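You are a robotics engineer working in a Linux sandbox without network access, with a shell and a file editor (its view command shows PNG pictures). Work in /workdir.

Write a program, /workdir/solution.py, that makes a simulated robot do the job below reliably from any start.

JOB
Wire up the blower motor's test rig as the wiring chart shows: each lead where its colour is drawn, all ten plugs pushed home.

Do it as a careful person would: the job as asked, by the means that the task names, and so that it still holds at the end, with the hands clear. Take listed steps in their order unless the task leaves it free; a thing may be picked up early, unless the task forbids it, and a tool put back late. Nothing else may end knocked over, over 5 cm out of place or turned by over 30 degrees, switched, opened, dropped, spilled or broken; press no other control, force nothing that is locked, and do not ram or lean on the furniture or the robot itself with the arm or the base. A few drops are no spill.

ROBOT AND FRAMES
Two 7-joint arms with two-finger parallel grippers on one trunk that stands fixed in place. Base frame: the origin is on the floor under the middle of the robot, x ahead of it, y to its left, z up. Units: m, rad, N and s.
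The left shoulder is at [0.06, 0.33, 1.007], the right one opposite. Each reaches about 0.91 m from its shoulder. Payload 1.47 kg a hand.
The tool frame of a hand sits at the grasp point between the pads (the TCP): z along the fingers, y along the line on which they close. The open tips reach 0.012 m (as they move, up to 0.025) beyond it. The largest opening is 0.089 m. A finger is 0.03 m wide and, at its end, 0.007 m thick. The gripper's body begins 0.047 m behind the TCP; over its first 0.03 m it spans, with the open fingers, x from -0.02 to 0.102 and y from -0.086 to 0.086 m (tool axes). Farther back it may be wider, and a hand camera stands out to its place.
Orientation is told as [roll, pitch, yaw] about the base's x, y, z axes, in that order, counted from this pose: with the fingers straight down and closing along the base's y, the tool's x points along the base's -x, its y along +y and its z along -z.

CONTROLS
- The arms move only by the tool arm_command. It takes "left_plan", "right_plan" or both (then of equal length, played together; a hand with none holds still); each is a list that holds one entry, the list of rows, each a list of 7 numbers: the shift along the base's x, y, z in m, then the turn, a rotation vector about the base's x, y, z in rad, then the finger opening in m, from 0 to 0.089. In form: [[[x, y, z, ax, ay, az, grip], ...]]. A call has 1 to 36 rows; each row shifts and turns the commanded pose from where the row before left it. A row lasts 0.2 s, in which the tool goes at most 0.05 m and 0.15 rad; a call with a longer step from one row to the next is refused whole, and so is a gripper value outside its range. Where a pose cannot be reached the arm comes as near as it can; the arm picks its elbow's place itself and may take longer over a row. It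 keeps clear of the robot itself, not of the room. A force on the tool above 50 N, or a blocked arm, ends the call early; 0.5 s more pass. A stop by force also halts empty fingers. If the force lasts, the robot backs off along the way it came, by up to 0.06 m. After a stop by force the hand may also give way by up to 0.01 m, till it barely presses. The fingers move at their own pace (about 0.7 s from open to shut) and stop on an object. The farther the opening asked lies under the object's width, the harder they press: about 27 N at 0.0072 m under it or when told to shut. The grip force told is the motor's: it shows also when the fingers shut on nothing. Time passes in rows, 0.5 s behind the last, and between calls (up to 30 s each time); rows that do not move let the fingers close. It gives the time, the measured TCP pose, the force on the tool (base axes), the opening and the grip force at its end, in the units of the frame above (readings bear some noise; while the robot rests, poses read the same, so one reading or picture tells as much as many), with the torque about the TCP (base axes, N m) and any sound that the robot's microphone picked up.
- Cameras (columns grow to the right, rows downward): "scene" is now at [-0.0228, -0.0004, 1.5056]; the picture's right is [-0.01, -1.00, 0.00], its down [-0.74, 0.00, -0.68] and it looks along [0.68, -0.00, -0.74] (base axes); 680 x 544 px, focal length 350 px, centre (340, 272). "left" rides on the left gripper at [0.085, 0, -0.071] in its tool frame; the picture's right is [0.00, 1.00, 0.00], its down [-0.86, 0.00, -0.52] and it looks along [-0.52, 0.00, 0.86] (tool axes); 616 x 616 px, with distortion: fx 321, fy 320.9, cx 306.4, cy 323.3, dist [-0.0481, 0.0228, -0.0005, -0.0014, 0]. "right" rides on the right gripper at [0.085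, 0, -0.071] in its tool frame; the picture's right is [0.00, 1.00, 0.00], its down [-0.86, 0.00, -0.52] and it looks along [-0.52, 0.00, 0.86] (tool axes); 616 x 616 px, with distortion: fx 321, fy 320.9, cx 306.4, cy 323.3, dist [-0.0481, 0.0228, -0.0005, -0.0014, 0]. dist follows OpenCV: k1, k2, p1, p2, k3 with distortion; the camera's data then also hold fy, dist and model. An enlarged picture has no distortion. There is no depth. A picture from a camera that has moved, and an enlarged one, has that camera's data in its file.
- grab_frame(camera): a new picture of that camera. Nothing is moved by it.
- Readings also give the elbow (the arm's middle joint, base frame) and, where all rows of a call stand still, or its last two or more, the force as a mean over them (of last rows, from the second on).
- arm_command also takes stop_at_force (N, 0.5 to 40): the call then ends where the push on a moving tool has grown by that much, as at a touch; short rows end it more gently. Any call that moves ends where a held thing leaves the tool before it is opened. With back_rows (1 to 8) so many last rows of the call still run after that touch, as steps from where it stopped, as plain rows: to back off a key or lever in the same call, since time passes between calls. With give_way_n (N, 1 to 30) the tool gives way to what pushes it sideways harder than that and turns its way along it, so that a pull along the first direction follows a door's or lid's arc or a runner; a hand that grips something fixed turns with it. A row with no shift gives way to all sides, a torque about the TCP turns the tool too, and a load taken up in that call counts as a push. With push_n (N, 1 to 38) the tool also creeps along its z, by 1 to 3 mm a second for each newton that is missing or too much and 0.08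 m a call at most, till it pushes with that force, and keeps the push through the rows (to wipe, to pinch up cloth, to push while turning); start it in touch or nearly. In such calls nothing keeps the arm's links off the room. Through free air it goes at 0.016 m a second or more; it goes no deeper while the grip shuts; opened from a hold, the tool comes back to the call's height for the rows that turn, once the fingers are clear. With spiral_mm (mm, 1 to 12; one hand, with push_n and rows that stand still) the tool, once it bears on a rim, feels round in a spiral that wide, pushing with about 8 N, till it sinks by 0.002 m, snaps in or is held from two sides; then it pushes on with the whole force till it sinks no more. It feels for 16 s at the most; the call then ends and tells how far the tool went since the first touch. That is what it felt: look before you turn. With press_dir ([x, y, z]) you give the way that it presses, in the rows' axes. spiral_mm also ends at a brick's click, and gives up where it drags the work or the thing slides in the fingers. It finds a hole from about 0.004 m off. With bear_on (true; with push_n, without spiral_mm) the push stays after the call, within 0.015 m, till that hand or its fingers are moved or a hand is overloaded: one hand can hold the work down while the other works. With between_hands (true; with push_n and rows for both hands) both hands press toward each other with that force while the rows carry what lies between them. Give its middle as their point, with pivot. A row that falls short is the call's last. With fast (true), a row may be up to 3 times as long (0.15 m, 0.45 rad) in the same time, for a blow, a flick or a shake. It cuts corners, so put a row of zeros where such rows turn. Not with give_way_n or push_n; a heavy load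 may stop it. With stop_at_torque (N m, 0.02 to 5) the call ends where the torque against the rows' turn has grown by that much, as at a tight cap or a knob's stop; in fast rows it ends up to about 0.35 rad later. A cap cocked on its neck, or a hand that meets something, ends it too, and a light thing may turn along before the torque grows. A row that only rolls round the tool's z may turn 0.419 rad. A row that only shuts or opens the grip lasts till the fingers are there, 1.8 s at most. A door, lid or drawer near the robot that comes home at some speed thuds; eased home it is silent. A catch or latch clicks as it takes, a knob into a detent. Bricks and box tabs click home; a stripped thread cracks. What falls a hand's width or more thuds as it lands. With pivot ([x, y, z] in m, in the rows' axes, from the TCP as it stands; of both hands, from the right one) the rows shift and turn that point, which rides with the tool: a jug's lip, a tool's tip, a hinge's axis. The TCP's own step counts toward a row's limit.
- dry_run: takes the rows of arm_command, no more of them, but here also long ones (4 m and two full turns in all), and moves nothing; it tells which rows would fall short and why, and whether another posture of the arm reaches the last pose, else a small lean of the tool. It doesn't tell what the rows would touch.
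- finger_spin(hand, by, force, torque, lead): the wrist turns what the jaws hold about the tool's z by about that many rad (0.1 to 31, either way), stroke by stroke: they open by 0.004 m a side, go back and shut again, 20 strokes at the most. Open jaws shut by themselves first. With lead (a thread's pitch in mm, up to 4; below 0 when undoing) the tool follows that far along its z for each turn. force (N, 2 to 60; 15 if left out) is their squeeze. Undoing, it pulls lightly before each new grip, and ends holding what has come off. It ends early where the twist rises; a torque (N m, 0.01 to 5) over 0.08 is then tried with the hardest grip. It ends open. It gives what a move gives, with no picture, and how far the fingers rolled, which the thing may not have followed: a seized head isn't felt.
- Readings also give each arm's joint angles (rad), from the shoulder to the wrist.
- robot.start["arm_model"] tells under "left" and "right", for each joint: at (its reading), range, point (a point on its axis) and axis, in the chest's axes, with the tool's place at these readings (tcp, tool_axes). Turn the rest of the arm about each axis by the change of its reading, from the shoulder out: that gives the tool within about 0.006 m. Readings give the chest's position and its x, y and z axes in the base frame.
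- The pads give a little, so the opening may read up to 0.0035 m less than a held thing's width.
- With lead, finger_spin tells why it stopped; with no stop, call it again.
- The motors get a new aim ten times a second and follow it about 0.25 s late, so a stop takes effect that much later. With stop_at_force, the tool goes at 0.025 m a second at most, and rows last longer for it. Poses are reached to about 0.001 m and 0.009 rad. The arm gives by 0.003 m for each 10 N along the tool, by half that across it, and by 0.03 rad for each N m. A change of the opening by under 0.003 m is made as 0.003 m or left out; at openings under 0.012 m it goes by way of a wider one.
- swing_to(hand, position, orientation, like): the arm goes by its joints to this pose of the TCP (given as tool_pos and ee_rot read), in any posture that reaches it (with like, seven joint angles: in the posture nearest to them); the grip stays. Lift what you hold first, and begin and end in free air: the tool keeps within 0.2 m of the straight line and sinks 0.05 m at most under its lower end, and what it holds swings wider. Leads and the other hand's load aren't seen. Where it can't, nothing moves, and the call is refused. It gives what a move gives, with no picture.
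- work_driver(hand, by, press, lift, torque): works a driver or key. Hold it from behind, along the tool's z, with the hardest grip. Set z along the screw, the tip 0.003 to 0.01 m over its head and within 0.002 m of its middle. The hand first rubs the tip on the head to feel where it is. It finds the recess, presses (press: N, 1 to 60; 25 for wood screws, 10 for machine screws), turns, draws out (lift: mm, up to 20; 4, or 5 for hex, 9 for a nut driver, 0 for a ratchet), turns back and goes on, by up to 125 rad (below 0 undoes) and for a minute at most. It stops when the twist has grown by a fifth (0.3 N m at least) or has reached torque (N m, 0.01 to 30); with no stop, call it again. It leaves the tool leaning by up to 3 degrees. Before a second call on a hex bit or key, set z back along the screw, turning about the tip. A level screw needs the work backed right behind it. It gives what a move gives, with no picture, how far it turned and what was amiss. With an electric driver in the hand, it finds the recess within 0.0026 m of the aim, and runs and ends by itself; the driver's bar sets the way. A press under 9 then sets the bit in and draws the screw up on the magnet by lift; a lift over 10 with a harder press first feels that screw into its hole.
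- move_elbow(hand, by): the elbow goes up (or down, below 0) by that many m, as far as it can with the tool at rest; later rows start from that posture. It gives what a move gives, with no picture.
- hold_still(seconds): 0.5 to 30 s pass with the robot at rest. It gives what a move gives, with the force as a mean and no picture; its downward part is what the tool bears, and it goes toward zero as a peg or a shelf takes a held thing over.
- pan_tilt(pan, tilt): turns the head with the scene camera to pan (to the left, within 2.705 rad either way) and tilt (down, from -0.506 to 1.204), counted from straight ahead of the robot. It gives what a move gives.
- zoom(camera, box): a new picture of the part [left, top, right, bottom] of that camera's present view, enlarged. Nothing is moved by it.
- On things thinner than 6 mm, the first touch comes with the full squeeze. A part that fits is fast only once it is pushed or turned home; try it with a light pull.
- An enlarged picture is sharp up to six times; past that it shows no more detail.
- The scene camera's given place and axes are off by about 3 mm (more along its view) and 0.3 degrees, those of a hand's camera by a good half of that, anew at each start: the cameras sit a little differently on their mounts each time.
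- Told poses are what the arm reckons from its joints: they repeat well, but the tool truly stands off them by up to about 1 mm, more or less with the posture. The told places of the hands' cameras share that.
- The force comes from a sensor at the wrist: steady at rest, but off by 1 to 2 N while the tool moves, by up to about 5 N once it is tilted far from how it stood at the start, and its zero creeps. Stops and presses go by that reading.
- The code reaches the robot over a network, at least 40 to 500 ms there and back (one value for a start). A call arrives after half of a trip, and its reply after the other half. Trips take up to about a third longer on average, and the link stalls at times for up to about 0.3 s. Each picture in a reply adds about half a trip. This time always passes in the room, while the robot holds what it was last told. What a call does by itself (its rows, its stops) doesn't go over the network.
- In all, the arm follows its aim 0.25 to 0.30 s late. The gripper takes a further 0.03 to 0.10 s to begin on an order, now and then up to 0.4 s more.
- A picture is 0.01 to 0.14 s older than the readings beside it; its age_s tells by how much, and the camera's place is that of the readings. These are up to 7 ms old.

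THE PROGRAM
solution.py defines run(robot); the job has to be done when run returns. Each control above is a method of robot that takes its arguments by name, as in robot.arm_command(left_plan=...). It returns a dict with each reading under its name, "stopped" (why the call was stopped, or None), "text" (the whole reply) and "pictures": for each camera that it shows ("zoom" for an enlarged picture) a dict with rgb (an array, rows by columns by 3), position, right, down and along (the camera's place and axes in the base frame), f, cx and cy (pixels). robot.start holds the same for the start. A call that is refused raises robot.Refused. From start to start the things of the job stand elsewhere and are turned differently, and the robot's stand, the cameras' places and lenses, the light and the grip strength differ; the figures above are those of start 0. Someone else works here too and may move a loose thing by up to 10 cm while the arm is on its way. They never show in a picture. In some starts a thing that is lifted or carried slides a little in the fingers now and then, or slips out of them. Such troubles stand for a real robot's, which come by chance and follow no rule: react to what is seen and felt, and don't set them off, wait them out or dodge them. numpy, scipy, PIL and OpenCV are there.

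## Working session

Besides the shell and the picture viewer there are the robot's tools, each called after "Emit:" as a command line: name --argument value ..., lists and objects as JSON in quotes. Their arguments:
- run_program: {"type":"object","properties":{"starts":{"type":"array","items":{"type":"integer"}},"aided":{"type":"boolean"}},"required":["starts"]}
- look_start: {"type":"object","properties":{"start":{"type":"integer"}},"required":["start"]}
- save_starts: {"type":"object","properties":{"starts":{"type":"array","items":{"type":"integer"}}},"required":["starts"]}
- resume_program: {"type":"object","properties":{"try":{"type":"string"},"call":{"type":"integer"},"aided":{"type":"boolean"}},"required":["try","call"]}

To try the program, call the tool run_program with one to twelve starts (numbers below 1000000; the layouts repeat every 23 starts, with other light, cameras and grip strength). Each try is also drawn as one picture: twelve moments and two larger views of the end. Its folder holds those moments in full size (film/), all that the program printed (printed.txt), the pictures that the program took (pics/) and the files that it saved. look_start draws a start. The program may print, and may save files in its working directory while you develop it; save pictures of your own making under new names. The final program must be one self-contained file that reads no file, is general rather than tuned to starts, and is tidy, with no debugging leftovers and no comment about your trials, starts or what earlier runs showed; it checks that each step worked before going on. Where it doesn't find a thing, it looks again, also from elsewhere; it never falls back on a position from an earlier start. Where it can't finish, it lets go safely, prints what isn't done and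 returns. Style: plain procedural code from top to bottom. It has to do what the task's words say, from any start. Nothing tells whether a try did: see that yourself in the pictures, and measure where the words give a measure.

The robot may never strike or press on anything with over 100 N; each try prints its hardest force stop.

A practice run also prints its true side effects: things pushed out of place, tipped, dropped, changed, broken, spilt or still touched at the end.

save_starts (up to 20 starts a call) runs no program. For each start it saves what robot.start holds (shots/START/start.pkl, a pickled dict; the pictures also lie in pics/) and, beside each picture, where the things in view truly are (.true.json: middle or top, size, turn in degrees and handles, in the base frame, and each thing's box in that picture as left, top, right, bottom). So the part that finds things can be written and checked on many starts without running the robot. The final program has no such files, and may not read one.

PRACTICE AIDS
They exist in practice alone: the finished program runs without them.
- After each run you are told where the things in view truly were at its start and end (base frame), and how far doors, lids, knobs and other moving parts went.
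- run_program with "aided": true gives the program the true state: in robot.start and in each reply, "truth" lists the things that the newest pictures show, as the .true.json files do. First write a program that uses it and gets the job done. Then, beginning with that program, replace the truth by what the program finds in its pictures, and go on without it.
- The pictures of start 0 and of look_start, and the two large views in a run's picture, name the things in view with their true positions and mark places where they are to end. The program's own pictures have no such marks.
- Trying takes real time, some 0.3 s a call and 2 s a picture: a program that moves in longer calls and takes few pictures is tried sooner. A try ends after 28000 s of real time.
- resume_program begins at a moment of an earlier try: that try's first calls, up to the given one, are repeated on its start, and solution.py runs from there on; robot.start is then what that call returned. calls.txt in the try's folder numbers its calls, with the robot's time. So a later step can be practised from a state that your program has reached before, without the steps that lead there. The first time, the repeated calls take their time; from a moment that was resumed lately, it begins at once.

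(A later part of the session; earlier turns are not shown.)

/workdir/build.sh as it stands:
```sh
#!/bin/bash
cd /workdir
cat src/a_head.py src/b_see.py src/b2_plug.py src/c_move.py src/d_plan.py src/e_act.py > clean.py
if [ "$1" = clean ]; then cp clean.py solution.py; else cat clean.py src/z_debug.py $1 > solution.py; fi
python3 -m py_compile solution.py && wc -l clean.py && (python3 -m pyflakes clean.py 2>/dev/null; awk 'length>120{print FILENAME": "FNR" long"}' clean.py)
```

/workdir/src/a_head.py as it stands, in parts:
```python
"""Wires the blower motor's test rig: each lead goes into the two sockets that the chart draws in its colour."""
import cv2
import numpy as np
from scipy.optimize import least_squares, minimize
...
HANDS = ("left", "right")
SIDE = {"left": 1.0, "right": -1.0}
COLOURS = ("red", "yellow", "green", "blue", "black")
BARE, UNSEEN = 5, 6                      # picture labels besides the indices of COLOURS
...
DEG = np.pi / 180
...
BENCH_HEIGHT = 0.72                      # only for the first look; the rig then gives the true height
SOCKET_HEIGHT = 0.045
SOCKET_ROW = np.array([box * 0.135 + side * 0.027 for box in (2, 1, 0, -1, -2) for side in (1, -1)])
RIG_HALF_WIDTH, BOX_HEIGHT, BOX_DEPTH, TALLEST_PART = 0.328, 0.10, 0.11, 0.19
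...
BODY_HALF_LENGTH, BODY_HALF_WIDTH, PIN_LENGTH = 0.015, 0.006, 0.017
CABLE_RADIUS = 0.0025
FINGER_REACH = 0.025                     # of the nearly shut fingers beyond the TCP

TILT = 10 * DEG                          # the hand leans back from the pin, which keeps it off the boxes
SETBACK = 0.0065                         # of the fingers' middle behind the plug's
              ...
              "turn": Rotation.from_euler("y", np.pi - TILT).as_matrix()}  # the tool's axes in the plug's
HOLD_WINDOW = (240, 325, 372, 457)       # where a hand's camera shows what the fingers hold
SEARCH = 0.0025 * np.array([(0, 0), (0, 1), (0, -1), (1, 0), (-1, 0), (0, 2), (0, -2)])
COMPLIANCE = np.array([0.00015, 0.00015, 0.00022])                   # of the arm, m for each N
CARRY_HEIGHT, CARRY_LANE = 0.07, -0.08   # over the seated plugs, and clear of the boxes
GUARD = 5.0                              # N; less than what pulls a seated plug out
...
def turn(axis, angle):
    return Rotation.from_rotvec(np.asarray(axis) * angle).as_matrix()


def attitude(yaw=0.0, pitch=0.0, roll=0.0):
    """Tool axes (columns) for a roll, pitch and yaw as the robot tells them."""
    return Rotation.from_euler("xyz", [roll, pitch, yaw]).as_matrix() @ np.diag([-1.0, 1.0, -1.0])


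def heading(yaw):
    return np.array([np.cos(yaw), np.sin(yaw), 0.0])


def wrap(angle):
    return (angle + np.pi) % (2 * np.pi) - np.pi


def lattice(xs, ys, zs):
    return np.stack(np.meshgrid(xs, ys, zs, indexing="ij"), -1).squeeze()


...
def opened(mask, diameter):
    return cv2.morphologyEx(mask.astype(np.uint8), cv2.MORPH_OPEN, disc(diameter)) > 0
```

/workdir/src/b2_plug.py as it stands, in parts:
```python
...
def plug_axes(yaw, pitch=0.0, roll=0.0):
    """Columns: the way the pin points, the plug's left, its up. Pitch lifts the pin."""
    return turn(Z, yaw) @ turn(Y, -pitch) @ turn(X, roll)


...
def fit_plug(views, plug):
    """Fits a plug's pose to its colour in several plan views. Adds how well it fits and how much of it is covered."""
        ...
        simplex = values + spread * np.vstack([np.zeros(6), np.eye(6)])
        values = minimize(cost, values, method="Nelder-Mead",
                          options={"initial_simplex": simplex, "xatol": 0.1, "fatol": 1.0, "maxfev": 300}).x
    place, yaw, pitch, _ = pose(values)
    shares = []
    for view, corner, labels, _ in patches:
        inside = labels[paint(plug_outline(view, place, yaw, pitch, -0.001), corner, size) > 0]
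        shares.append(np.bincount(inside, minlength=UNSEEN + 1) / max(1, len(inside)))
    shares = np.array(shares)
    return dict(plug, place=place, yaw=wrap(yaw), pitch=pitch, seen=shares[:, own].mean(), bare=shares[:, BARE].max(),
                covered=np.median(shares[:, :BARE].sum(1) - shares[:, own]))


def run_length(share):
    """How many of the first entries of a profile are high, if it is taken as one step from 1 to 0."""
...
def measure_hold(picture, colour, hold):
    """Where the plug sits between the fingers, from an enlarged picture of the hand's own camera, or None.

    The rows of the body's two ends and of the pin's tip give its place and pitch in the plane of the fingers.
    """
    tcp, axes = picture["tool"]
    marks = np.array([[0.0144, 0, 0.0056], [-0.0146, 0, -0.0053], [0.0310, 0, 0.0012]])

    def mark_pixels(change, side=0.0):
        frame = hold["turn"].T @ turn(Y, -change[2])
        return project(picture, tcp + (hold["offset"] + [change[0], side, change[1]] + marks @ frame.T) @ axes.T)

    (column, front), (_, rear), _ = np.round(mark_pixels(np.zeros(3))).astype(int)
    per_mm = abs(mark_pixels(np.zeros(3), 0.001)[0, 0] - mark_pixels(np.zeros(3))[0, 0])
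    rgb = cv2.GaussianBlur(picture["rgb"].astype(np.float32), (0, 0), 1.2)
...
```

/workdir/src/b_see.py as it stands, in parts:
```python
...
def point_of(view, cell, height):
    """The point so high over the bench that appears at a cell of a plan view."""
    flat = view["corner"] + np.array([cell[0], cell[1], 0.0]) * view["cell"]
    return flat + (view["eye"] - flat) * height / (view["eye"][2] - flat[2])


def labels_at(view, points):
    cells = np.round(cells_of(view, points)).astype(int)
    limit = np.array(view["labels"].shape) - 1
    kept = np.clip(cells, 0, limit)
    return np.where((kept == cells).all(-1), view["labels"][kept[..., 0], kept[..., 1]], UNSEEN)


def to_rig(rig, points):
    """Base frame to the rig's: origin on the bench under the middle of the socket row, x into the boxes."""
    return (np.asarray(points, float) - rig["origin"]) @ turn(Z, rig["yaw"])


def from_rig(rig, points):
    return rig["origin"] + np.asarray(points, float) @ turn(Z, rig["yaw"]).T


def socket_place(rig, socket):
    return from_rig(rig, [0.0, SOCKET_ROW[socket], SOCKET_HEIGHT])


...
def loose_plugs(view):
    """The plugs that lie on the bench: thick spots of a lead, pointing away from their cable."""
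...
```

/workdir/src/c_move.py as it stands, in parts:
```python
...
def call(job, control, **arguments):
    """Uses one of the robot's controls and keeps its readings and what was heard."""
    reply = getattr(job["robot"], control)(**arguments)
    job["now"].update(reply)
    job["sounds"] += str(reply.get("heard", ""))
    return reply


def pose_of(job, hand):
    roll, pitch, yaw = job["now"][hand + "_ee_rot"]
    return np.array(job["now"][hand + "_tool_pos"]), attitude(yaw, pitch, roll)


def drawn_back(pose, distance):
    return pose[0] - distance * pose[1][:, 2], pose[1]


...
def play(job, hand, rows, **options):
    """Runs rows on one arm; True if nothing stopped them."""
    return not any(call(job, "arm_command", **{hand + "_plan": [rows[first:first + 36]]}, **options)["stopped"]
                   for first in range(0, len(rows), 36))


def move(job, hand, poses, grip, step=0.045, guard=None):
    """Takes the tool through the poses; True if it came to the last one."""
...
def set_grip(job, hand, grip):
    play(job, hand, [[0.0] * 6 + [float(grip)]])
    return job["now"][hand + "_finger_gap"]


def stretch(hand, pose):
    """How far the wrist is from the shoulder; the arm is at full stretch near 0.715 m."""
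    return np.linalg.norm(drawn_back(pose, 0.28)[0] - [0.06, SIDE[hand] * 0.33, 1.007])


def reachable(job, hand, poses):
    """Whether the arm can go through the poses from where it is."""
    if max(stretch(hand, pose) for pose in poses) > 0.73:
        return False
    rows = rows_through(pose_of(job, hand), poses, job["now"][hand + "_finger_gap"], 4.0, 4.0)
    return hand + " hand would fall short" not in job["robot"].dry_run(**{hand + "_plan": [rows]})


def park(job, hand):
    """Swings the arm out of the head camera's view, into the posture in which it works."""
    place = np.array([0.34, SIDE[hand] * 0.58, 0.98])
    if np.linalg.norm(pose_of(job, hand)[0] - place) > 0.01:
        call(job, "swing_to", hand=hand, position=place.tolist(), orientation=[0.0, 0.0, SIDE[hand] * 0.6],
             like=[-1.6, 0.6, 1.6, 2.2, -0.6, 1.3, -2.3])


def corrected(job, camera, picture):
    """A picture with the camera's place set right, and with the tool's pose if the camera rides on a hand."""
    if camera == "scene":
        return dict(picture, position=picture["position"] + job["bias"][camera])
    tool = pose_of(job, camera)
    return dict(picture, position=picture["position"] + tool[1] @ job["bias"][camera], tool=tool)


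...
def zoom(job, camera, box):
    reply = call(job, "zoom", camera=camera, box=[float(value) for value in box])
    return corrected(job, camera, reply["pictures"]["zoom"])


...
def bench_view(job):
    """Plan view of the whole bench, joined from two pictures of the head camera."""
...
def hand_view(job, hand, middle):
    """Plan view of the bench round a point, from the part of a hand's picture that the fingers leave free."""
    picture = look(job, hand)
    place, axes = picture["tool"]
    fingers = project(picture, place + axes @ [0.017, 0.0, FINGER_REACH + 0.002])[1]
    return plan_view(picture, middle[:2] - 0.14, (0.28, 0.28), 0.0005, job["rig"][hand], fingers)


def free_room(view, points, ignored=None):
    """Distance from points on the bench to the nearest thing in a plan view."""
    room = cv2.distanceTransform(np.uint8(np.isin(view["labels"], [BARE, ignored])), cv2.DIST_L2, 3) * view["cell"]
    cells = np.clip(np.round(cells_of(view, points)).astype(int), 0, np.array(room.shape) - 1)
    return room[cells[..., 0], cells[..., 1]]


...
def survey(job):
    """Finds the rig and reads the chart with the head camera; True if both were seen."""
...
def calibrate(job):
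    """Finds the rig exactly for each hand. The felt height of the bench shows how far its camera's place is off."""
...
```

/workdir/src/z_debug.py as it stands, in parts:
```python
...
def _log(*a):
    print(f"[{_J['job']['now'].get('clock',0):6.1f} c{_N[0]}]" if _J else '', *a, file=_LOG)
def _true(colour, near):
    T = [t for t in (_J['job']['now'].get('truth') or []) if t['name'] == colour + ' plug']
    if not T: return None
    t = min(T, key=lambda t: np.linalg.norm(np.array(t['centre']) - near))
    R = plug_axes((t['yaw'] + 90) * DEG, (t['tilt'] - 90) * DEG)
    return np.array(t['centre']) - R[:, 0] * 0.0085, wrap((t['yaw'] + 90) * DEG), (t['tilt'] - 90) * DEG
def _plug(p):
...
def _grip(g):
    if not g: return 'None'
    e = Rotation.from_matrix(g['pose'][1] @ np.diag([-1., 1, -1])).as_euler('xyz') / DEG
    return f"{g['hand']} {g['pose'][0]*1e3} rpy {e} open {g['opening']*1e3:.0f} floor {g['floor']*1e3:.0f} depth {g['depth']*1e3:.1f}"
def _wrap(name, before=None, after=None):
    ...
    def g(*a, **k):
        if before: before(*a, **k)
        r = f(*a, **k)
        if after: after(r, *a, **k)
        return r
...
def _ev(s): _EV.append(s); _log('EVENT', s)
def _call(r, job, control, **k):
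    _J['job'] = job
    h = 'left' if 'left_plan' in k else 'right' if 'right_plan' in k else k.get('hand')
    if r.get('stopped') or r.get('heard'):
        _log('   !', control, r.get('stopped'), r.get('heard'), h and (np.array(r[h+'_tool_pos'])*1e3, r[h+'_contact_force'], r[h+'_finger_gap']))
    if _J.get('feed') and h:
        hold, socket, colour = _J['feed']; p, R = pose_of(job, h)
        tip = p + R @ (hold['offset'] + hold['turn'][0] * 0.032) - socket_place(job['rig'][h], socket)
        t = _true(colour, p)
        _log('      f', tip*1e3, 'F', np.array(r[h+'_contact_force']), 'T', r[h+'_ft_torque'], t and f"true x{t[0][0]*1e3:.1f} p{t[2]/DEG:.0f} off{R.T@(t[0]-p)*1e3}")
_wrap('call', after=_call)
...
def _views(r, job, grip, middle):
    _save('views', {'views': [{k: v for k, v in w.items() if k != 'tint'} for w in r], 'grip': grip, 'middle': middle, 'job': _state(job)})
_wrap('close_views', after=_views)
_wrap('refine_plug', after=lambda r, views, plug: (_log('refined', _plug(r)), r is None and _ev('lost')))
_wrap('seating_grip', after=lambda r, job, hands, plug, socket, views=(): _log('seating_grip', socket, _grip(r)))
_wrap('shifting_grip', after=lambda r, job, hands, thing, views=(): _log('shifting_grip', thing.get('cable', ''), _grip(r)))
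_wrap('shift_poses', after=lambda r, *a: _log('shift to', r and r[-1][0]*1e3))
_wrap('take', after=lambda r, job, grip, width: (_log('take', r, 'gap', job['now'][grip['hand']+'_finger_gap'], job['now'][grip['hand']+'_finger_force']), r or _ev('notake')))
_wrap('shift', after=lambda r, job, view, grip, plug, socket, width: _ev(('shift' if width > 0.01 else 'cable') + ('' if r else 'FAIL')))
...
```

```bash
cd /workdir; cp -r src src_v012; python3 - <<'EOF'
import re
def sub(path, old, new, count=1):
    s=open(path).read()
    assert s.count(old)>=1, (path, old[:60])
    open(path,'w').write(s.replace(old,new,count))
a='src/a_head.py'
s=open(a).read()
i=s.index('TILT = 10 * DEG'); j=s.index('HOLD_WINDOW')
s=s[:i]+'''# The left arm's postures, which the right arm mirrors: where the hand waits, the joints there, the hand's yaws
# that the posture serves, and those with which it carries a plug.
POSTURES = {"elbow out": {"place": (0.34, 0.58, 0.98), "yaw": 0.6, "yaws": (-70, 165), "carrying": (-35, 75),
                          "joints": [-2.15, 1.38, 2.12, 2.22, -1.07, 1.87, -2.35]},
            "elbow in": {"place": (0.50, 0.36, 0.98), "yaw": -1.0, "yaws": (-160, -10), "carrying": (-75, -10),
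                         "joints": [1.47, 0.75, -1.86, 2.07, 0.73, 1.39, 1.5]}}

DEEP, SHALLOW = 0.001, 0.0055            # of the fingertips over the bench; a shallow grip passes over cables
TILT = {DEEP: 10 * DEG, SHALLOW: 5 * DEG}  # the hand leans back from the pin, which keeps it off the boxes
USUAL_HOLD = {"offset": np.array([-0.0067, 0.0, 0.0235]),                        # the plug's middle in the tool's axes
              "turn": Rotation.from_euler("y", np.pi - TILT[DEEP]).as_matrix()}  # the tool's axes in the plug's
'''+s[j:]
s=s.replace('''SEARCH = 0.0025 * np.array([(0, 0), (0, 1), (0, -1), (1, 0), (-1, 0), (0, 2), (0, -2)])
''','''SEARCH = 0.0025 * np.array([(0, 0), (0, 1), (0, -1), (1, 0), (-1, 0), (0, 2), (0, -2)])
WIGGLE = np.diff([(0, 0), (2, 0), (4, 0), (6, 0), (3, 3), (3, -3), (-2, 0), (-4, 0), (0, 3), (0, -3)], axis=0) * DEG
''')
open(a,'w').write(s)

sub('src/b2_plug.py','[[0.0144, 0, 0.0056], [-0.0146, 0, -0.0053], [0.0310, 0, 0.0012]]','[[0.0155, 0, 0.0056], [-0.0133, 0, -0.0053], [0.032, 0, 0.00215]]')
sub('src/b2_plug.py','''    shares = np.array(shares)
''','''    shares = np.array(shares)
    if abs(pitch) < 5 * DEG:
        pitch = 0.0
        if place[2] < bench + BODY_HALF_WIDTH + 0.003:
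            place = place + ray * (bench + BODY_HALF_WIDTH - place[2]) / ray[2]
''')

c='src/c_move.py'
s=open(c).read()
i=s.index('def park(job, hand):'); j=s.index('def corrected(')
s=s[:i]+'''def waiting_pose(hand, posture):
    return POSTURES[posture]["place"] * np.array([1, SIDE[hand], 1]), attitude(SIDE[hand] * POSTURES[posture]["yaw"])


def swing(job, hand, posture):
    """Takes the arm by its joints to where it waits in a posture, unless it is there; False if that is refused."""
    joints, yaw = POSTURES[posture]["joints"], SIDE[hand] * POSTURES[posture]["yaw"]
    if np.abs(np.subtract(job["now"][hand + "_joint angles"], joints)).max() > 0.3:
        try:
            call(job, "swing_to", hand=hand, position=waiting_pose(hand, posture)[0].tolist(),
                 orientation=[0.0, 0.0, yaw], like=joints)
        except job["robot"].Refused:
            return False
    job["posture"][hand] = posture
    return True


def park(job, hand, posture="elbow out"):
    """Takes the arm to where it waits in a posture. With the elbow out it is clear of the head camera's view."""
    (place, axes), waiting = pose_of(job, hand), waiting_pose(hand, job["posture"][hand])
    if np.linalg.norm(place - waiting[0]) > 0.01:
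        move(job, hand, [(np.r_[place[:2], max(place[2], BENCH_HEIGHT + 0.13)], axes), waiting], 0.024)
    if not swing(job, hand, posture):
        move(job, hand, [waiting_pose(hand, posture)], 0.024)
        swing(job, hand, posture)


'''+s[j:]
open(c,'w').write(s)
EOF
cat > src/d_plan.py <<'EOF'


# ---------------------------------------------------------------- choosing a grip

def hits_rig(job, hand, pose, opening):
    """Whether the hand would come within 3 mm of a box or of a seated plug."""
    across, levels = np.arange(-RIG_HALF_WIDTH, RIG_HALF_WIDTH + 0.002, 0.004), np.linspace(0, BOX_HEIGHT, 21)
    parts = [lattice([0.0], across, levels), lattice([0.015], across, np.arange(BOX_HEIGHT, TALLEST_PART, 0.01)),
             lattice(np.arange(0, BOX_DEPTH, 0.005), [-RIG_HALF_WIDTH, RIG_HALF_WIDTH], levels)]
    sides = np.array([-BODY_HALF_WIDTH, BODY_HALF_WIDTH])
    parts += [lattice(np.arange(-0.045, 0, 0.005), SOCKET_ROW[socket] + sides, SOCKET_HEIGHT + sides)
              for socket in job["seated"]]
    points = from_rig(job["rig"][hand], np.concatenate([part.reshape(-1, 3) for part in parts]))
    x, y, z = ((points - pose[0]) @ pose[1]).T
    behind = [-FINGER_REACH, 0.015, 0.035, 0.065, 0.09]
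    half_x = np.interp(-z, behind, [0.015, 0.015, 0.02, 0.02, 0.04])
    half_y = np.interp(-z, behind, [0.007, 0.014, 0.036, 0.048, 0.055]) + opening / 2
    gripper = (z < FINGER_REACH + 0.003) & (np.abs(x) < half_x + 0.003) & (np.abs(y) < half_y + 0.003)
    camera = (z < -0.044) & (x > 0) & (x < 0.11) & (np.abs(y) < 0.03)
    return bool((gripper | camera).any())


def thick_parts(view, width):
    """A plan view with only those parts of the leads that are at least so wide."""
    labels = np.where(view["labels"] == UNSEEN, UNSEEN, BARE).astype(np.uint8)
    for index in range(len(COLOURS)):
        labels[opened(view["labels"] == index, int(width / view["cell"]) | 1)] = index
    return dict(view, labels=labels)


def hits_lead(job, views, thing, grip):
    """Whether the views agree that a lead lies across the thing, or where the fingers would come down and shut."""
    place, axes = grip["pose"]
    half, bench = grip["opening"] / 2 + 0.0075, job["rig"][grip["hand"]]["bench"]
    outline = place + lattice(np.arange(-0.015, 0.0151, 0.001), np.arange(-half, half, 0.001), [0.0]) @ axes.T
    radius = CABLE_RADIUS if thing.get("cable") else BODY_HALF_WIDTH
    kind, height = ("plugs", BODY_HALF_WIDTH) if grip["floor"] == SHALLOW else ("leads", CABLE_RADIUS)
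    own = COLOURS.index(thing["colour"])
    for kind, level, on_top in ((kind, bench + height, False), ("leads", thing["place"][2] + radius + 0.002, True)):
        points = outline + axes[:, 2] * (level - outline[..., 2:]) / axes[2, 2]
        labels = np.stack([labels_at(view[kind], points) for view in views])
        aside = np.abs((points - thing["place"]) @ heading(thing["yaw"] + np.pi / 2))
        for index in range(len(COLOURS)):
            zone = (aside < radius) & (index != own) if on_top else aside > radius + (0.005 if index == own else 0.001)
            if (zone & (labels != BARE).all(0) & ((labels == index).sum(0) >= 2)).sum() > 12:
                return True
    return False


def make_grip(job, arm, thing, twist=0.0, lean=0.0, tilt=0.0, setback=0.0, floor=DEEP):
    """A way to take a plug or a cable: the hand's pose, its lowest corner so high over the bench, and the opening.

    Twist turns the hand off the thing's direction, lean rolls it about that direction, tilt leans it back.
    """
    hand, yaw = arm[0], wrap(thing["yaw"] + twist)
    axes = turn(Z, yaw) @ turn(X, lean) @ attitude(0.0, -tilt - thing["pitch"] * np.sign(np.cos(twist)))
    opening = (0.014 if thing.get("cable") else 0.02) + 0.03 * abs(np.sin(twist))
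    place = thing["place"] - setback * heading(thing["yaw"]) - (FINGER_REACH - 0.007) * axes[:, 2]
    corners = lattice([-0.015, 0.015], [-opening / 2 - 0.007, opening / 2 + 0.007], [FINGER_REACH]).reshape(-1, 3)
    rise = max(0.0, job["rig"][hand]["bench"] + floor - (place + corners @ axes.T)[:, 2].min())
    pose = drawn_back((place, axes), -rise / axes[2, 2])
    hold = {"offset": axes.T @ (thing["place"] - pose[0]) * [1, 0, 1], "turn": turn(Y, np.pi - tilt)}
    return {"hand": hand, "posture": arm[1], "pose": pose, "opening": opening, "yaw": yaw, "floor": floor, "hold": hold}


def way_in(job, grip):
    """Poses from where the hand is to high over a grip. The wrist turns the way on which it has no end stop."""
    (place, axes), high = pose_of(job, grip["hand"]), drawn_back(grip["pose"], 0.10)
    yaw = np.arctan2(-axes[1, 0], -axes[0, 0])
    if abs(yaw - grip["yaw"]) < 150 * DEG:
        return [high]
    return [((place + high[0]) / 2 + 0.03 * Z, attitude((yaw + grip["yaw"]) / 2)), high]


def within_range(hand, posture, yaw):
    least, most = POSTURES[posture]["yaws"]
    return least < SIDE[hand] * yaw / DEG < most


def serves(job, arm, socket):
    """Whether an arm in a posture can push a plug into a socket."""
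    hand, posture = arm
    return (socket_roll(job, hand, USUAL_HOLD, socket) is not None
            and (posture == "elbow out" or SIDE[hand] * socket_place(job["rig"][hand], socket)[1] > 0.02))


def first_workable(job, grips, thing, views):
    """The first of the grips to which the hand can come without touching anything, and go on from there, or None."""
    dry_runs = 0
    for grip in grips:
        hand, posture, pose = grip["hand"], grip["posture"], grip["pose"]
        if (not within_range(hand, posture, grip["yaw"]) or stretch(hand, pose) > 0.72
                or hits_rig(job, hand, pose, grip["opening"]) or (views and hits_lead(job, views, thing, grip))):
            continue
        if posture != job["posture"][hand]:
            if stretch(hand, pose) < 0.69:
                return grip
        elif dry_runs < 12:
            dry_runs += 1
            if reachable(job, hand, [*way_in(job, grip), pose, *grip.get("onward", ())]):
                return grip
    return None


def holding_pose(hold, place, axes):
    """The tool's pose that gives a held plug this place and these axes."""
    tool = axes @ hold["turn"]
    return place - tool @ hold["offset"], tool


def socket_pose(job, hand, hold, socket, roll, gap, aside=(0.0, 0.0)):
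    """The tool's pose with the held plug square to a socket and its pin's tip so far before the face."""
    rig = job["rig"][hand]
    local = [-gap - PIN_LENGTH - BODY_HALF_LENGTH, SOCKET_ROW[socket] + aside[0], SOCKET_HEIGHT + aside[1]]
    return holding_pose(hold, from_rig(rig, local), plug_axes(rig["yaw"], 0.0, roll))


def socket_roll(job, hand, hold, socket):
    """The least roll with which a hand reaches a socket, or None."""
    for roll in -SIDE[hand] * np.array([0, 10, 20, 30]) * DEG:
        if stretch(hand, socket_pose(job, hand, hold, socket, roll, -PIN_LENGTH)) < 0.70:
            return roll
    return None


def pointing_side(plug):
    return 1.0 if np.sin(plug["yaw"]) > 0 else -1.0


def partner(job, socket):
    """The other socket of the same lead."""
    return next(other for other, colour in enumerate(job["chart"]) if colour == job["chart"][socket] and other != socket)


def route(job, grip, plug, hold, socket):
    """The tool's poses from over a plug to the front of its socket.

    A lead's first plug is drawn a little past the socket and only then turned: that leaves the second one, which
    trails, pointing toward the boxes.
    """
    hand, side, roll = grip["hand"], pointing_side(plug), grip["roll"]
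    rig = job["rig"][hand]
    start = to_rig(rig, plug["place"])
    if partner(job, socket) in job["seated"]:
        turning = [min(start[0], CARRY_LANE), start[1], CARRY_HEIGHT]
    else:
        turning = [CARRY_LANE, side * max(side * SOCKET_ROW[socket] + 0.06, side * start[1]), CARRY_HEIGHT]
    yaw = SIDE[hand] * np.clip(SIDE[hand] * plug["yaw"] / DEG, *POSTURES[grip["posture"]]["carrying"]) * DEG
    square = socket_pose(job, hand, hold, socket, roll, 0.025, (0.0, CARRY_HEIGHT - SOCKET_HEIGHT))
    return [holding_pose(hold, from_rig(rig, turning), plug_axes(yaw, 0.0, roll / 2)), square]


def seating_grip(job, arms, plug, socket, views=()):
    """The squarest grip with which one of the arms can take a plug all the way into a socket, or None."""
    ways = []
    for arm in (arm for arm in arms if serves(job, arm, socket)):
        for floor, setback, twist, lean in product((DEEP, SHALLOW), (0.007, 0.011), (0, 10, -10, 20, -20), (0, 8, -8)):
            if lean and (floor == SHALLOW or abs(twist) > 10):
                continue
            grip = make_grip(job, arm, plug, twist * DEG, lean * DEG, TILT[floor], setback, floor)
            roll = socket_roll(job, arm[0], grip["hold"], socket)
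            if roll is not None:
                grip["roll"] = roll
                grip["onward"] = [drawn_back(grip["pose"], 0.06), *route(job, grip, plug, grip["hold"], socket),
                                  socket_pose(job, arm[0], grip["hold"], socket, roll, -PIN_LENGTH)]
                cost = abs(twist) + 1.5 * abs(lean) + abs(roll) / DEG + 3000 * floor + 3000 * setback
                ways.append((cost + (12 if arm[1] == "elbow in" else 0), grip))
    return first_workable(job, [grip for _, grip in sorted(ways, key=lambda way: way[0])], plug, views)


def shifting_grip(job, arms, thing, views=()):
    """A grip, either way round, that is good enough to move a plug or a cable on the bench, or None."""
    leans, setbacks, floors = ((0, 8, -8), (0.0,), (0.0007,)) if thing.get("cable") else (
        (0, 10, -10, 19, -19, 27, -27), (0.003, 0.012, -0.008, 0.019, -0.017), (DEEP, SHALLOW))
    ways = [(abs(twist) + abs(lean) + 1000 * abs(setback) + 3000 * floor + reverse / 18,
             arm, reverse + twist, lean, setback, floor)
            for arm, reverse, twist, lean, setback, floor in product(arms, (0, 180), (0, 20, -20), leans, setbacks, floors)
            if not (lean and floor == SHALLOW)]
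    return first_workable(job, (make_grip(job, arm, thing, twist * DEG, lean * DEG, 0.0, setback, floor)
                                for _, arm, twist, lean, setback, floor in sorted(ways)), thing, views)


def cable_spots(view, plug):
    """Places to take hold of the cable behind a plug, the ones with most room round them first."""
    own = COLOURS.index(plug["colour"])
    points = np.array([point_of(view, cell, CABLE_RADIUS) for cell in np.argwhere(view["labels"] == own)[::4]])
    spots, place, yaw = [], plug["place"] - 0.015 * heading(plug["yaw"]), plug["yaw"]
    for step in range(8 if len(points) else 0):
        distance = np.linalg.norm(points - (place - 0.015 * heading(yaw)), axis=1)
        if (distance < 0.010).sum() < 4:
            place = place - 0.015 * heading(yaw)
            continue
        middle = points[distance < 0.010].mean(0)
        place, yaw = middle, np.arctan2(*(place - middle)[1::-1])
        if step > 0:
            spots.append({"colour": plug["colour"], "place": place, "yaw": yaw, "pitch": 0.0, "cable": True})
    return sorted(spots, key=lambda spot: -min(free_room(view, spot["place"], own), 0.03))


def shift_poses(job, view, grip, plug, socket):
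    """The tool's poses that lay a plug on a free spot from which a hand can take it to its socket, or None."""
    rig, hand, side = job["rig"]["scene"], grip["hand"], pointing_side(plug)
    start = to_rig(rig, plug["place"])
    spots = lattice(np.arange(-0.145, -0.08, 0.015), start[1] + np.arange(-0.45, 0.45, 0.015), [start[2]])
    spots = spots[np.linalg.norm(spots - start, axis=-1) > 0.025]
    if partner(job, socket) in job["seated"]:
        spots = spots[np.abs(spots[:, 1] - SOCKET_ROW[partner(job, socket)]) < 0.27]
    spots, ways = from_rig(rig, spots), []
    for most, penalty in ((70 * DEG, 0.0), (40 * DEG, 0.01)):
        yaw = np.clip(plug["yaw"], -most, most)
        body = spots[:, None] + np.outer([-0.03, -0.01, 0.01, 0.03], heading(yaw))
        room = np.minimum(free_room(view, body, COLOURS.index(plug["colour"])).min(1), 0.03)
        ahead = side * (spots[:, 1] - plug["place"][1])
        costs = penalty - room + 0.05 * np.abs(ahead) + 0.1 * np.maximum(-ahead, 0)
        ways += [(cost, yaw, *spot) for cost, spot in zip(costs, spots)]
    takers, dry_runs = [arm for arm in product(HANDS, POSTURES) if serves(job, arm, socket)], 0
    for _, yaw, *spot in sorted(ways):
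        swivel = turn(Z, yaw - plug["yaw"])
        down = (spot + swivel @ (grip["pose"][0] - plug["place"]) + 0.001 * Z, swivel @ grip["pose"][1])
        taking = holding_pose(USUAL_HOLD, np.array(spot), plug_axes(yaw))
        poses = [drawn_back(grip["pose"], 0.045), (down[0] + 0.045 * Z, down[1]), down]
        if (any(within_range(*arm, 1.6 * yaw if SIDE[arm[0]] * yaw < 0 else yaw) and stretch(arm[0], taking) < 0.675
                for arm in takers) and stretch(hand, down) < 0.70 and dry_runs < 20
                and not hits_rig(job, hand, down, grip["opening"])):
            dry_runs += 1
            if reachable(job, hand, [*way_in(job, grip), *poses]):
                return poses
    return None
EOF
cat > src/e_act.py <<'EOF'


# ---------------------------------------------------------------- taking, shifting and seating a plug

def close_views(job, grip, middle):
    """Three views of the place of a grip, each also with its leads alone and its plugs alone."""
    hand, (place, axes) = grip["hand"], drawn_back(grip["pose"], 0.10)
    park(job, hand, grip["posture"])
    steps = [turn(Z, grip["yaw"]) @ [ahead, side, 0.0] for ahead in (0.045, 0.0) for side in (0.045, -0.045)]
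    aside = min(((place + step, axes) for step in steps),
                key=lambda pose: hits_rig(job, hand, pose, 0.03) + max(stretch(hand, pose), 0.69))
    views = []
    for poses in (way_in(job, grip)[:-1] + [aside], [(place, axes)], [drawn_back(grip["pose"], 0.065)]):
        move(job, hand, poses, grip["opening"])
        view = hand_view(job, hand, middle)
        views.append(dict(view, leads=thick_parts(view, 0.003), plugs=thick_parts(view, 0.009)))
    return views


def refine_plug(views, plug):
    """A plug's pose from close views, or None if it is no longer about where it was."""
    sightings = [seen for view in views[::-1] for seen in loose_plugs(view)
                 if seen["colour"] == plug["colour"] and np.linalg.norm(seen["place"] - plug["place"]) < 0.025]
    best = max((fit_plug(views, start) for start in (*sightings[:1], plug)), key=lambda fit: fit["seen"] - fit["bare"])
    return best if best["seen"] > 0.45 and best["bare"] < 0.3 else None


def let_go(job, hand, opening=0.024):
    set_grip(job, hand, opening)
    move(job, hand, [drawn_back(pose_of(job, hand), 0.07)], opening)


def take(job, grip, width):
    """Comes down on a grip and shuts the fingers; True if they hold something of about that width."""
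    hand, pose, opening = grip["hand"], grip["pose"], grip["opening"]
    if Rotation.from_matrix(pose_of(job, hand)[1] @ pose[1].T).magnitude() > 30 * DEG:
        move(job, hand, [drawn_back(pose_of(job, hand), 0.035), *way_in(job, grip)], opening)
    if move(job, hand, [drawn_back(pose, 0.065)], opening):
        if not (move(job, hand, [drawn_back(pose, 0.012)], opening, guard=4.0)
                and move(job, hand, [pose], opening, step=0.002, guard=4.0)):
            move(job, hand, [drawn_back(pose_of(job, hand), 0.001)], opening)
        there = np.linalg.norm(pose_of(job, hand)[0] - pose[0]) < 0.007 - grip["floor"] / 2
        if there and -0.0035 < set_grip(job, hand, 0.0) - width < 0.003:
            return True
    let_go(job, hand, opening)
    return False


def holds(job, hand):
    return job["now"][hand + "_finger_gap"] > 0.0015


def put_down(job, hand):
    """Lowers what the hand holds onto the bench, away from the boxes, and lets go."""
    rig = job["rig"][hand]
    place, axes = pose_of(job, hand)
    if holds(job, hand):
        x, y, height = to_rig(rig, place)
        move(job, hand, [(from_rig(rig, [min(x, CARRY_LANE - 0.015), y, height]), axes)], 0.0, guard=GUARD)
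        low = np.r_[pose_of(job, hand)[0][:2], rig["bench"] + FINGER_REACH + 0.006]
        move(job, hand, [(low, axes)], 0.0, guard=GUARD)
    let_go(job, hand)


def shift(job, view, grip, plug, socket, width):
    """Moves a plug, held by itself or by its cable, to where it can be gripped squarely; True if that was done."""
    hand, poses = grip["hand"], shift_poses(job, view, grip, plug, socket)
    if poses is None or not take(job, grip, width):
        return False
    if move(job, hand, poses[:2], 0.0, guard=GUARD):
        move(job, hand, poses[2:], 0.0, guard=GUARD)
        let_go(job, hand, grip["opening"])
        return True
    put_down(job, hand)
    return False


def check_hold(job, hand, colour, expected):
    """The hold as the hand's camera shows it now, or None if the picture doesn't tell."""
    return measure_hold(zoom(job, hand, HOLD_WINDOW), colour, expected)


def feed(job, hand, hold, socket):
    """Feeds the pin into a socket in short steps until it snaps home. Gives way to side forces; wiggles if it jams."""
    entry, axis = socket_place(job["rig"][hand], socket), heading(job["rig"][hand]["yaw"])
    tip = hold["offset"] + hold["turn"][0] * (BODY_HALF_LENGTH + PIN_LENGTH)
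    rest = call(job, "hold_still", seconds=0.6)
    job["sounds"], wiggles, way = "", list(WIGGLE), None
    for _ in range(40):
        place, axes = pose_of(job, hand)
        force, torque = (np.subtract(job["now"][hand + name], rest[hand + name])
                         for name in ("_contact_force", "_ft_torque"))
        depth, push = (place + axes @ tip - entry) @ axis, -force @ axis
        if "snap" in job["sounds"]:
            play(job, hand, [[*map(float, force * COMPLIANCE), 0.0, 0.0, 0.0, 0.0]])
            return "home"
        if not holds(job, hand) or (push > 14.0 and depth < 0.004):
            return "missed"
        if depth > PIN_LENGTH + 0.005 or (push > 23.0 and not wiggles):
            break
        lever = entry + axis * max(depth, 0.0) / 2 - place
        sideways = force + axis * push
        step = np.clip(sideways * COMPLIANCE, -0.0015, 0.0015)
        if push > 23.0:
            way = way or (1.0 if sideways[2] > 0 else -1.0)
            rise, veer = wiggles.pop(0)
            spin = way * rise * np.cross(axis, Z) + veer * Z
        else:
            moment = torque - np.cross(lever, force)
            moment -= axis * (moment @ axis)
            spin = np.clip(0.12 * np.sign(moment) * np.maximum(np.abs(moment) - 0.03, 0.0), -0.02, 0.02)
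            step += axis * (0.0025 if np.linalg.norm(sideways) < 4.0 else 0.0008)
        play(job, hand, [[*map(float, step - np.cross(spin, lever)), *map(float, spin), 0.0]] + [[0.0] * 7] * 2)
    return "stuck"


def draw_out(job, hand, hold, socket, roll):
    """Draws the pin straight back until it is free of the socket."""
    axis = heading(job["rig"][hand]["yaw"])
    place, axes = pose_of(job, hand)
    free = socket_pose(job, hand, hold, socket, roll, 0.008)[0]
    move(job, hand, [(place + axis * ((free - place) @ axis), axes)], 0.0, step=0.004)


def seat(job, grip, plug, socket):
    """Takes a plug from the bench and pushes it home in a socket; True if it snapped in."""
    hand, colour, roll = grip["hand"], plug["colour"], grip["roll"]
    if not take(job, grip, 2 * BODY_HALF_WIDTH):
        return False
    place, axes = pose_of(job, hand)
    expected = dict(grip["hold"], offset=axes.T @ (plug["place"] - place) * [1, 0, 1])
    carried = move(job, hand, [drawn_back((place, axes), 0.02)], 0.0, guard=GUARD)
    hold = check_hold(job, hand, colour, expected) or expected
    poses = [drawn_back((place, axes), 0.06), route(job, grip, plug, hold, socket)[0]]
    for searched in (SEARCH[:1], SEARCH):
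        if not (carried and move(job, hand, poses, 0.0, guard=GUARD)):
            break
        hold = check_hold(job, hand, colour, expected) or hold
        poses = route(job, grip, plug, hold, socket)[1:]
        carried = move(job, hand, poses, 0.0, guard=GUARD)
        hold = check_hold(job, hand, colour, expected) or hold
        if hits_rig(job, hand, socket_pose(job, hand, hold, socket, roll, -PIN_LENGTH + 0.002), 0.012):
            break
        for aside in searched:
            carried = carried and move(job, hand, [socket_pose(job, hand, hold, socket, roll, 0.004, aside)], 0.0,
                                       guard=GUARD)
            if not carried:
                break
            outcome = feed(job, hand, hold, socket)
            if outcome == "home":
                job["seated"].add(socket)
                let_go(job, hand)
                return True
            draw_out(job, hand, hold, socket, roll)
            if outcome == "stuck":
                break
        poses = [socket_pose(job, hand, hold, socket, roll, 0.045, (0.0, CARRY_HEIGHT - SOCKET_HEIGHT))]
    put_down(job, hand)
    return False


# ---------------------------------------------------------------- the job

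def find_plugs(job, view, colour, count):
    """The loose plugs of a colour. If the head camera misses one, the hands' cameras look along the bench."""
    plugs = sorted((plug for plug in loose_plugs(view) if plug["colour"] == colour), key=lambda plug: -plug["area"])
    return plugs[:count]


def pairings(job, plugs, sockets):
    """Each plug with the socket farthest ahead of it; first the plug that has to push its cable least."""
    pairs = [(plug, max(sockets, key=lambda socket: pointing_side(plug) * SOCKET_ROW[socket])) for plug in plugs]
    rig = job["rig"]["scene"]
    return sorted(pairs, key=lambda pair: pointing_side(pair[0]) * (pair[0]["place"] - socket_place(rig, pair[1]))[1])


def work_on_plug(job, view, plug, socket, squarely):
    """Seats a plug if it can be gripped squarely, else shifts it. None if the fingers can't get at it."""
    grip = (squarely and seating_grip(job, list(product(HANDS, POSTURES)), plug, socket)
            or shifting_grip(job, list(job["posture"].items()), plug))
    if grip is None:
        return None
    views = close_views(job, grip, plug["place"])
    arms, plug = [(grip["hand"], job["posture"][grip["hand"]])], refine_plug(views, plug)
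    if plug is None:
        return False
    grip = squarely and seating_grip(job, arms, plug, socket, views)
    if grip:
        return seat(job, grip, plug, socket)
    grip = shifting_grip(job, arms, plug, views)
    return grip and shift(job, view, grip, plug, socket, 2 * BODY_HALF_WIDTH)


def work_on_cable(job, view, plug, socket):
    """Draws a plug free by its cable; True if that was done."""
    for hand in HANDS:
        park(job, hand)
    for spot in cable_spots(view, plug)[:4]:
        grip = shifting_grip(job, list(job["posture"].items()), spot)
        if grip is None:
            continue
        views = close_views(job, grip, spot["place"])
        for seen in cable_spots(views[-1], plug):
            exact = shifting_grip(job, [(grip["hand"], grip["posture"])], seen, views)
            if exact is not None:
                return shift(job, view, exact, plug, socket, 2 * CABLE_RADIUS)
        break
    return False


def open_sockets(job, colour):
    return [socket for socket, drawn in enumerate(job["chart"]) if drawn == colour and socket not in job["seated"]]


def wire_lead(job, colour):
    """Works on one lead until both its plugs are seated, changing the approach after a failure."""
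    failures = 0
    for _ in range(8):
        sockets = open_sockets(job, colour)
        if not sockets:
            return
        view = bench_view(job)
        pairs = pairings(job, find_plugs(job, view, colour, len(sockets)), sockets)
        if not pairs:
            return
        plug, socket = pairs[failures // 4 % len(pairs)]
        done = None if failures % 4 == 3 else work_on_plug(job, view, plug, socket, failures % 4 < 2)
        if done is None:
            done = work_on_cable(job, view, plug, socket)
        failures = 0 if done else failures + 1
        for hand in HANDS:
            park(job, hand)


def wiring_order(chart):
    """Short and outer leads first, so that the later ones come to lie over them."""
    def span_and_side(colour):
        first, second = SOCKET_ROW[[socket for socket, drawn in enumerate(chart) if drawn == colour]]
        return round(-abs(first + second), 3), first
    return sorted(COLOURS, key=span_and_side)


def run(robot):
    job = {"robot": robot, "now": dict(robot.start), "sounds": "", "rig": {}, "seated": set(),
           "posture": {hand: "elbow out" for hand in HANDS},
           "bias": {camera: np.zeros(3) for camera in ("scene", *HANDS)}}
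    for hand in HANDS:
        if not swing(job, hand, "elbow out"):
            park(job, hand)
    if not (survey(job) and calibrate(job)):
        print("Not done: the rig or its chart was not found, so nothing is wired.")
        return
    for colour in wiring_order(job["chart"]):
        wire_lead(job, colour)
    missing = [f"{colour} plug in socket {socket + 1}" for socket, colour in enumerate(job["chart"])
               if socket not in job["seated"]]
    print("Not done: " + ", ".join(missing) if missing else "All ten plugs are home.")
EOF
python3 - <<'EOF'
def sub(path, old, new, count=1):
    s=open(path).read()
    assert s.count(old)>=1, (path, old[:60])
    open(path,'w').write(s.replace(old,new,count))
sub('/workdir/src/a_head.py','import cv2\n','from itertools import product\n\nimport cv2\n')
z='/workdir/src/z_debug.py'
sub(z,'''return f"{g['hand']} {g['pose'][0]*1e3} rpy {e} open {g['opening']*1e3:.0f} floor {g['floor']*1e3:.0f} depth {g['depth']*1e3:.1f}"''','''return f"{g['hand']} {g['posture'][6:]} {g['pose'][0]*1e3} rpy {e} op {g['opening']*1e3:.0f} fl {g['floor']*1e3:.0f} off {g['hold']['offset'][::2]*1e3} roll {g.get('roll',0)/DEG:.0f}"''')
sub(z,'''_log('   !', control, r.get('stopped'), r.get('heard'),''','''_log('   !', control, (r.get('stopped') or '').replace('stopped in ','')[:52], r.get('heard'),''')
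sub(z,'''_wrap('take', after=lambda r, job, grip, width: (_log('take', r, 'gap', job['now'][grip['hand']+'_finger_gap'], job['now'][grip['hand']+'_finger_force']), r or _ev('notake')))''',
'''_wrap('set_grip', after=lambda r, job, hand, grip: grip or _J.update(gap=r))
_wrap('take', before=lambda *a: _J.update(gap=None), after=lambda r, job, grip, width: (_log('take', r, 'gap', _J['gap']), r or _ev('notake')))
_wrap('swing', before=lambda job, hand, posture: np.abs(np.subtract(job['now'][hand+'_joint angles'], POSTURES[posture]['joints'])).max() > 0.3 and _log('   swing', hand, posture, job['now'][hand+'_joint angles']), after=lambda r, *a: r or _ev('REFUSED'))
_wrap('reachable', after=lambda r, job, hand, poses: r or _J.update(dry=_J.get('dry', 0) + 1))''')
sub(z,'''_log('seating_grip', socket, _grip(r)))''','''_log('seating_grip', socket, _grip(r), 'dry', _J.pop('dry', 0)))''')
sub(z,'''thing.get('cable', ''), _grip(r)))''','''thing.get('cable', ''), _grip(r), 'dry', _J.pop('dry', 0)))''')
sub(z,'''_log('shift to', r and r[-1][0]*1e3))''','''_log('shift to', r and r[-1][0]*1e3, 'dry', _J.pop('dry', 0)))''')
sub(z,'''if k != 'tint'} for w in r]''','''if k not in ('tint', 'leads', 'plugs')} for w in r]''')
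sub(z,'''    t = min(T, key=lambda t: np.linalg.norm(np.array(t['centre']) - near))
''','''    t = min(T, key=lambda t: np.linalg.norm(np.array(t['centre']) - near))
    if np.linalg.norm(np.array(t['centre']) - near) > 0.06: return None
''')
sub(z,'''f"true x{t[0][0]*1e3:.1f} p{t[2]/DEG:.0f} off{R.T@(t[0]-p)*1e3}")''','''f"true d{t[0][0]*1e3+32-690:.1f} p{t[2]/DEG:.0f} y{t[1]/DEG:.0f} off{R.T@(t[0]-p)*1e3}")''')
sub(z,"_wrap('seating_grip', after=lambda r, job, hands,","_wrap('seating_grip', after=lambda r, job, arms,")
EOF
./build.sh
```

```text
1095 clean.py
clean.py: 742 long
clean.py: 787 long
```

```bash
cd /workdir; cat > t17.py <<'EOF'
exec(open('clean.py').read())
import pickle,glob,sys,time
np.set_printoptions(precision=0,suppress=True,linewidth=200)
reachable=lambda job,hand,poses: max(stretch(hand,p) for p in poses)<0.72
def g2s(g): return g and f"{g['hand'][0]} fl{g['floor']*1e3:.0f} yaw{g['yaw']/DEG:.0f} off{g['hold']['offset']*1e3}"
for f in sorted(glob.glob(sys.argv[1]))[:int(sys.argv[2])]:
    d=pickle.load(open(f,'rb')); job=d['job']; job.setdefault('posture',{h:'elbow out' for h in HANDS})
    if d['middle'][2]-job['rig']['scene']['bench']<0.004: continue
    views=[dict(v,leads=thick_parts(v,0.003),plugs=thick_parts(v,0.009)) for v in d['views']]
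    c=[p for p in loose_plugs(views[-1]) if np.linalg.norm(p['place']-d['middle'])<0.02]
    if not c: print(f,'no plug'); continue
    t=time.time(); plug=refine_plug(views,c[0]); h=d['grip']['hand']
    so=[s for s in range(10) if job['chart'][s]==plug['colour'] and s not in job['seated']]
    so=max(so,key=lambda s:pointing_side(plug)*SOCKET_ROW[s])
    a=seating_grip(job,[(h,job['posture'][h])],plug,so,views); b=shifting_grip(job,[(h,job['posture'][h])],plug,views)
    print(f[-13:-4],plug['colour'],plug['place']*1e3,f"{plug['yaw']/DEG:.0f}",so,g2s(a),'|',g2s(b),f'{time.time()-t:.1f}s')
EOF
python3 t17.py 'runs/012_start0/views_*.pkl' 16; python3 t15.py 'runs/012_start*/hold_*.pkl' | tail -22
```

```text
iews_0042 blue [611.  -2. 726.] -98 9 r fl1 yaw-98 off[-7. -0. 24.] | r fl1 yaw-98 off[-3.  0. 20.] 0.2s
iews_0067 blue [ 610. -290.  726.] -34 9 None | None 0.3s
iews_0086 blue [ 609. -289.  726.] -35 9 None | None 0.3s
iews_0116 blue [649.  -8. 726.] 44 7 None | r fl1 yaw44 off[ 8.  0. 26.] 0.3s
iews_0134 blue [653.   1. 729.] 47 7 None | r fl1 yaw47 off[ 8. -0. 24.] 0.3s
iews_0162 blue [ 605. -274.  726.] -37 9 r fl6 yaw-37 off[-7.  0. 26.] | r fl6 yaw-37 off[-3.  0. 24.] 0.2s
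iews_0180 blue [ 606. -275.  726.] -34 9 r fl6 yaw-34 off[-7. -0. 26.] | r fl6 yaw-34 off[-3.  0. 24.] 0.2s
iews_0201 blue [ 549. -126.  726.] 79 7 l fl6 yaw69 off[-7.  0. 26.] | l fl6 yaw79 off[-12.  -0.  24.] 0.2s
iews_0227 red [520.  14. 727.] 90 0 l fl1 yaw90 off[-7.  0. 25.] | l fl1 yaw90 off[-3. -0. 21.] 0.2s
iews_0252 red [545.  18. 726.] 74 0 l fl1 yaw74 off[-7. -0. 24.] | l fl1 yaw74 off[-3. -0. 20.] 0.2s
iews_0285 red [562.   2. 727.] 59 0 l fl1 yaw59 off[-7.  0. 25.] | l fl1 yaw59 off[-3. -0. 21.] 0.3s
012_start0/hold_0051.pkl blue   3.2  -2.2   4.6 err [ 0.8 -2.5 -0.6] -1.3
012_start0/hold_0579.pkl gree  -8.7  -0.2   2.2 err [-0.3 -2.4 -0.7] -0.1
012_start0/hold_0581.pkl gree  -1.9  -4.1   2.5 err [-0.3 -2.4 -0.2] -0.9
012_start0/hold_0731.pkl yell  -6.2   1.8  -6.3 err [-1.9 -2.2  1.4] 2.3
012_start0/hold_0733.pkl yell  -7.2   2.5   5.0 err [ 1.2 -1.3 -1.9] -0.9
012_start0/hold_0776.pkl yell  10.3   1.0   1.5 err [ 1.7  0.2 -0.5] -0.8
012_start0/hold_0778.pkl yell   8.7   3.1   1.3 err [ 2.2  0.5 -1. ] -0.7
012_start0/hold_0863.pkl blac   2.4  -1.3   3.1 err [ 1.7 -2.4 -1.6] -1.4
012_start0/hold_0865.pkl blac  -5.5  -0.4   2.9 err [ 0.9 -2.  -1.7] -0.9
012_start0/hold_0926.pkl blac -33.8 170.8 -73.5 err [ 6.7  8.8 -0.6] 0.0
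012_start0/hold_0928.pkl blac -32.2 165.0 -68.6 err [ 7.4  9.3 -1.5] -0.5
012_start22/hold_0049.pkl blue   8.9  -2.3  -5.9 err [0.3 1.1 0.7] 0.5
012_start22/hold_0051.pkl blue  20.0   0.4  -5.4 err [2.1 1.2 0.4] -0.1
012_start22/hold_0065.pkl blue  16.3  -1.8  -5.0 err [1.2 1.3 0.7] -0.0
012_start22/hold_0112.pkl blue  18.7   7.9  -2.6 err [ 3.5 -0.5 -0.8] 0.1
012_start22/hold_0114.pkl blue  11.1   7.6  -1.9 err [ 3.2 -0.5 -1.4] 0.0
012_start22/hold_0230.pkl blue   3.0   0.5  -0.6 err [ 0.5 -1.1 -0.1] 0.0
012_start22/hold_0232.pkl blue   4.8  -1.5  -1.4 err [-0.4 -1.5  0.9] 0.3
012_start22/hold_0540.pkl gree   2.9   1.2   0.6 err [ 0.9 -0.4 -0.5] -0.2
012_start22/hold_0542.pkl gree  -1.0  -1.7   0.8 err [-0.1 -1.  -0.1] -0.3
012_start22/hold_0881.pkl blac   6.0   0.3   0.1 err [ 1.  -0.7 -0.2] -0.3
012_start22/hold_0895.pkl blac   2.0   0.0   0.2 err [ 0.7 -1.  -0.5] -0.4
```

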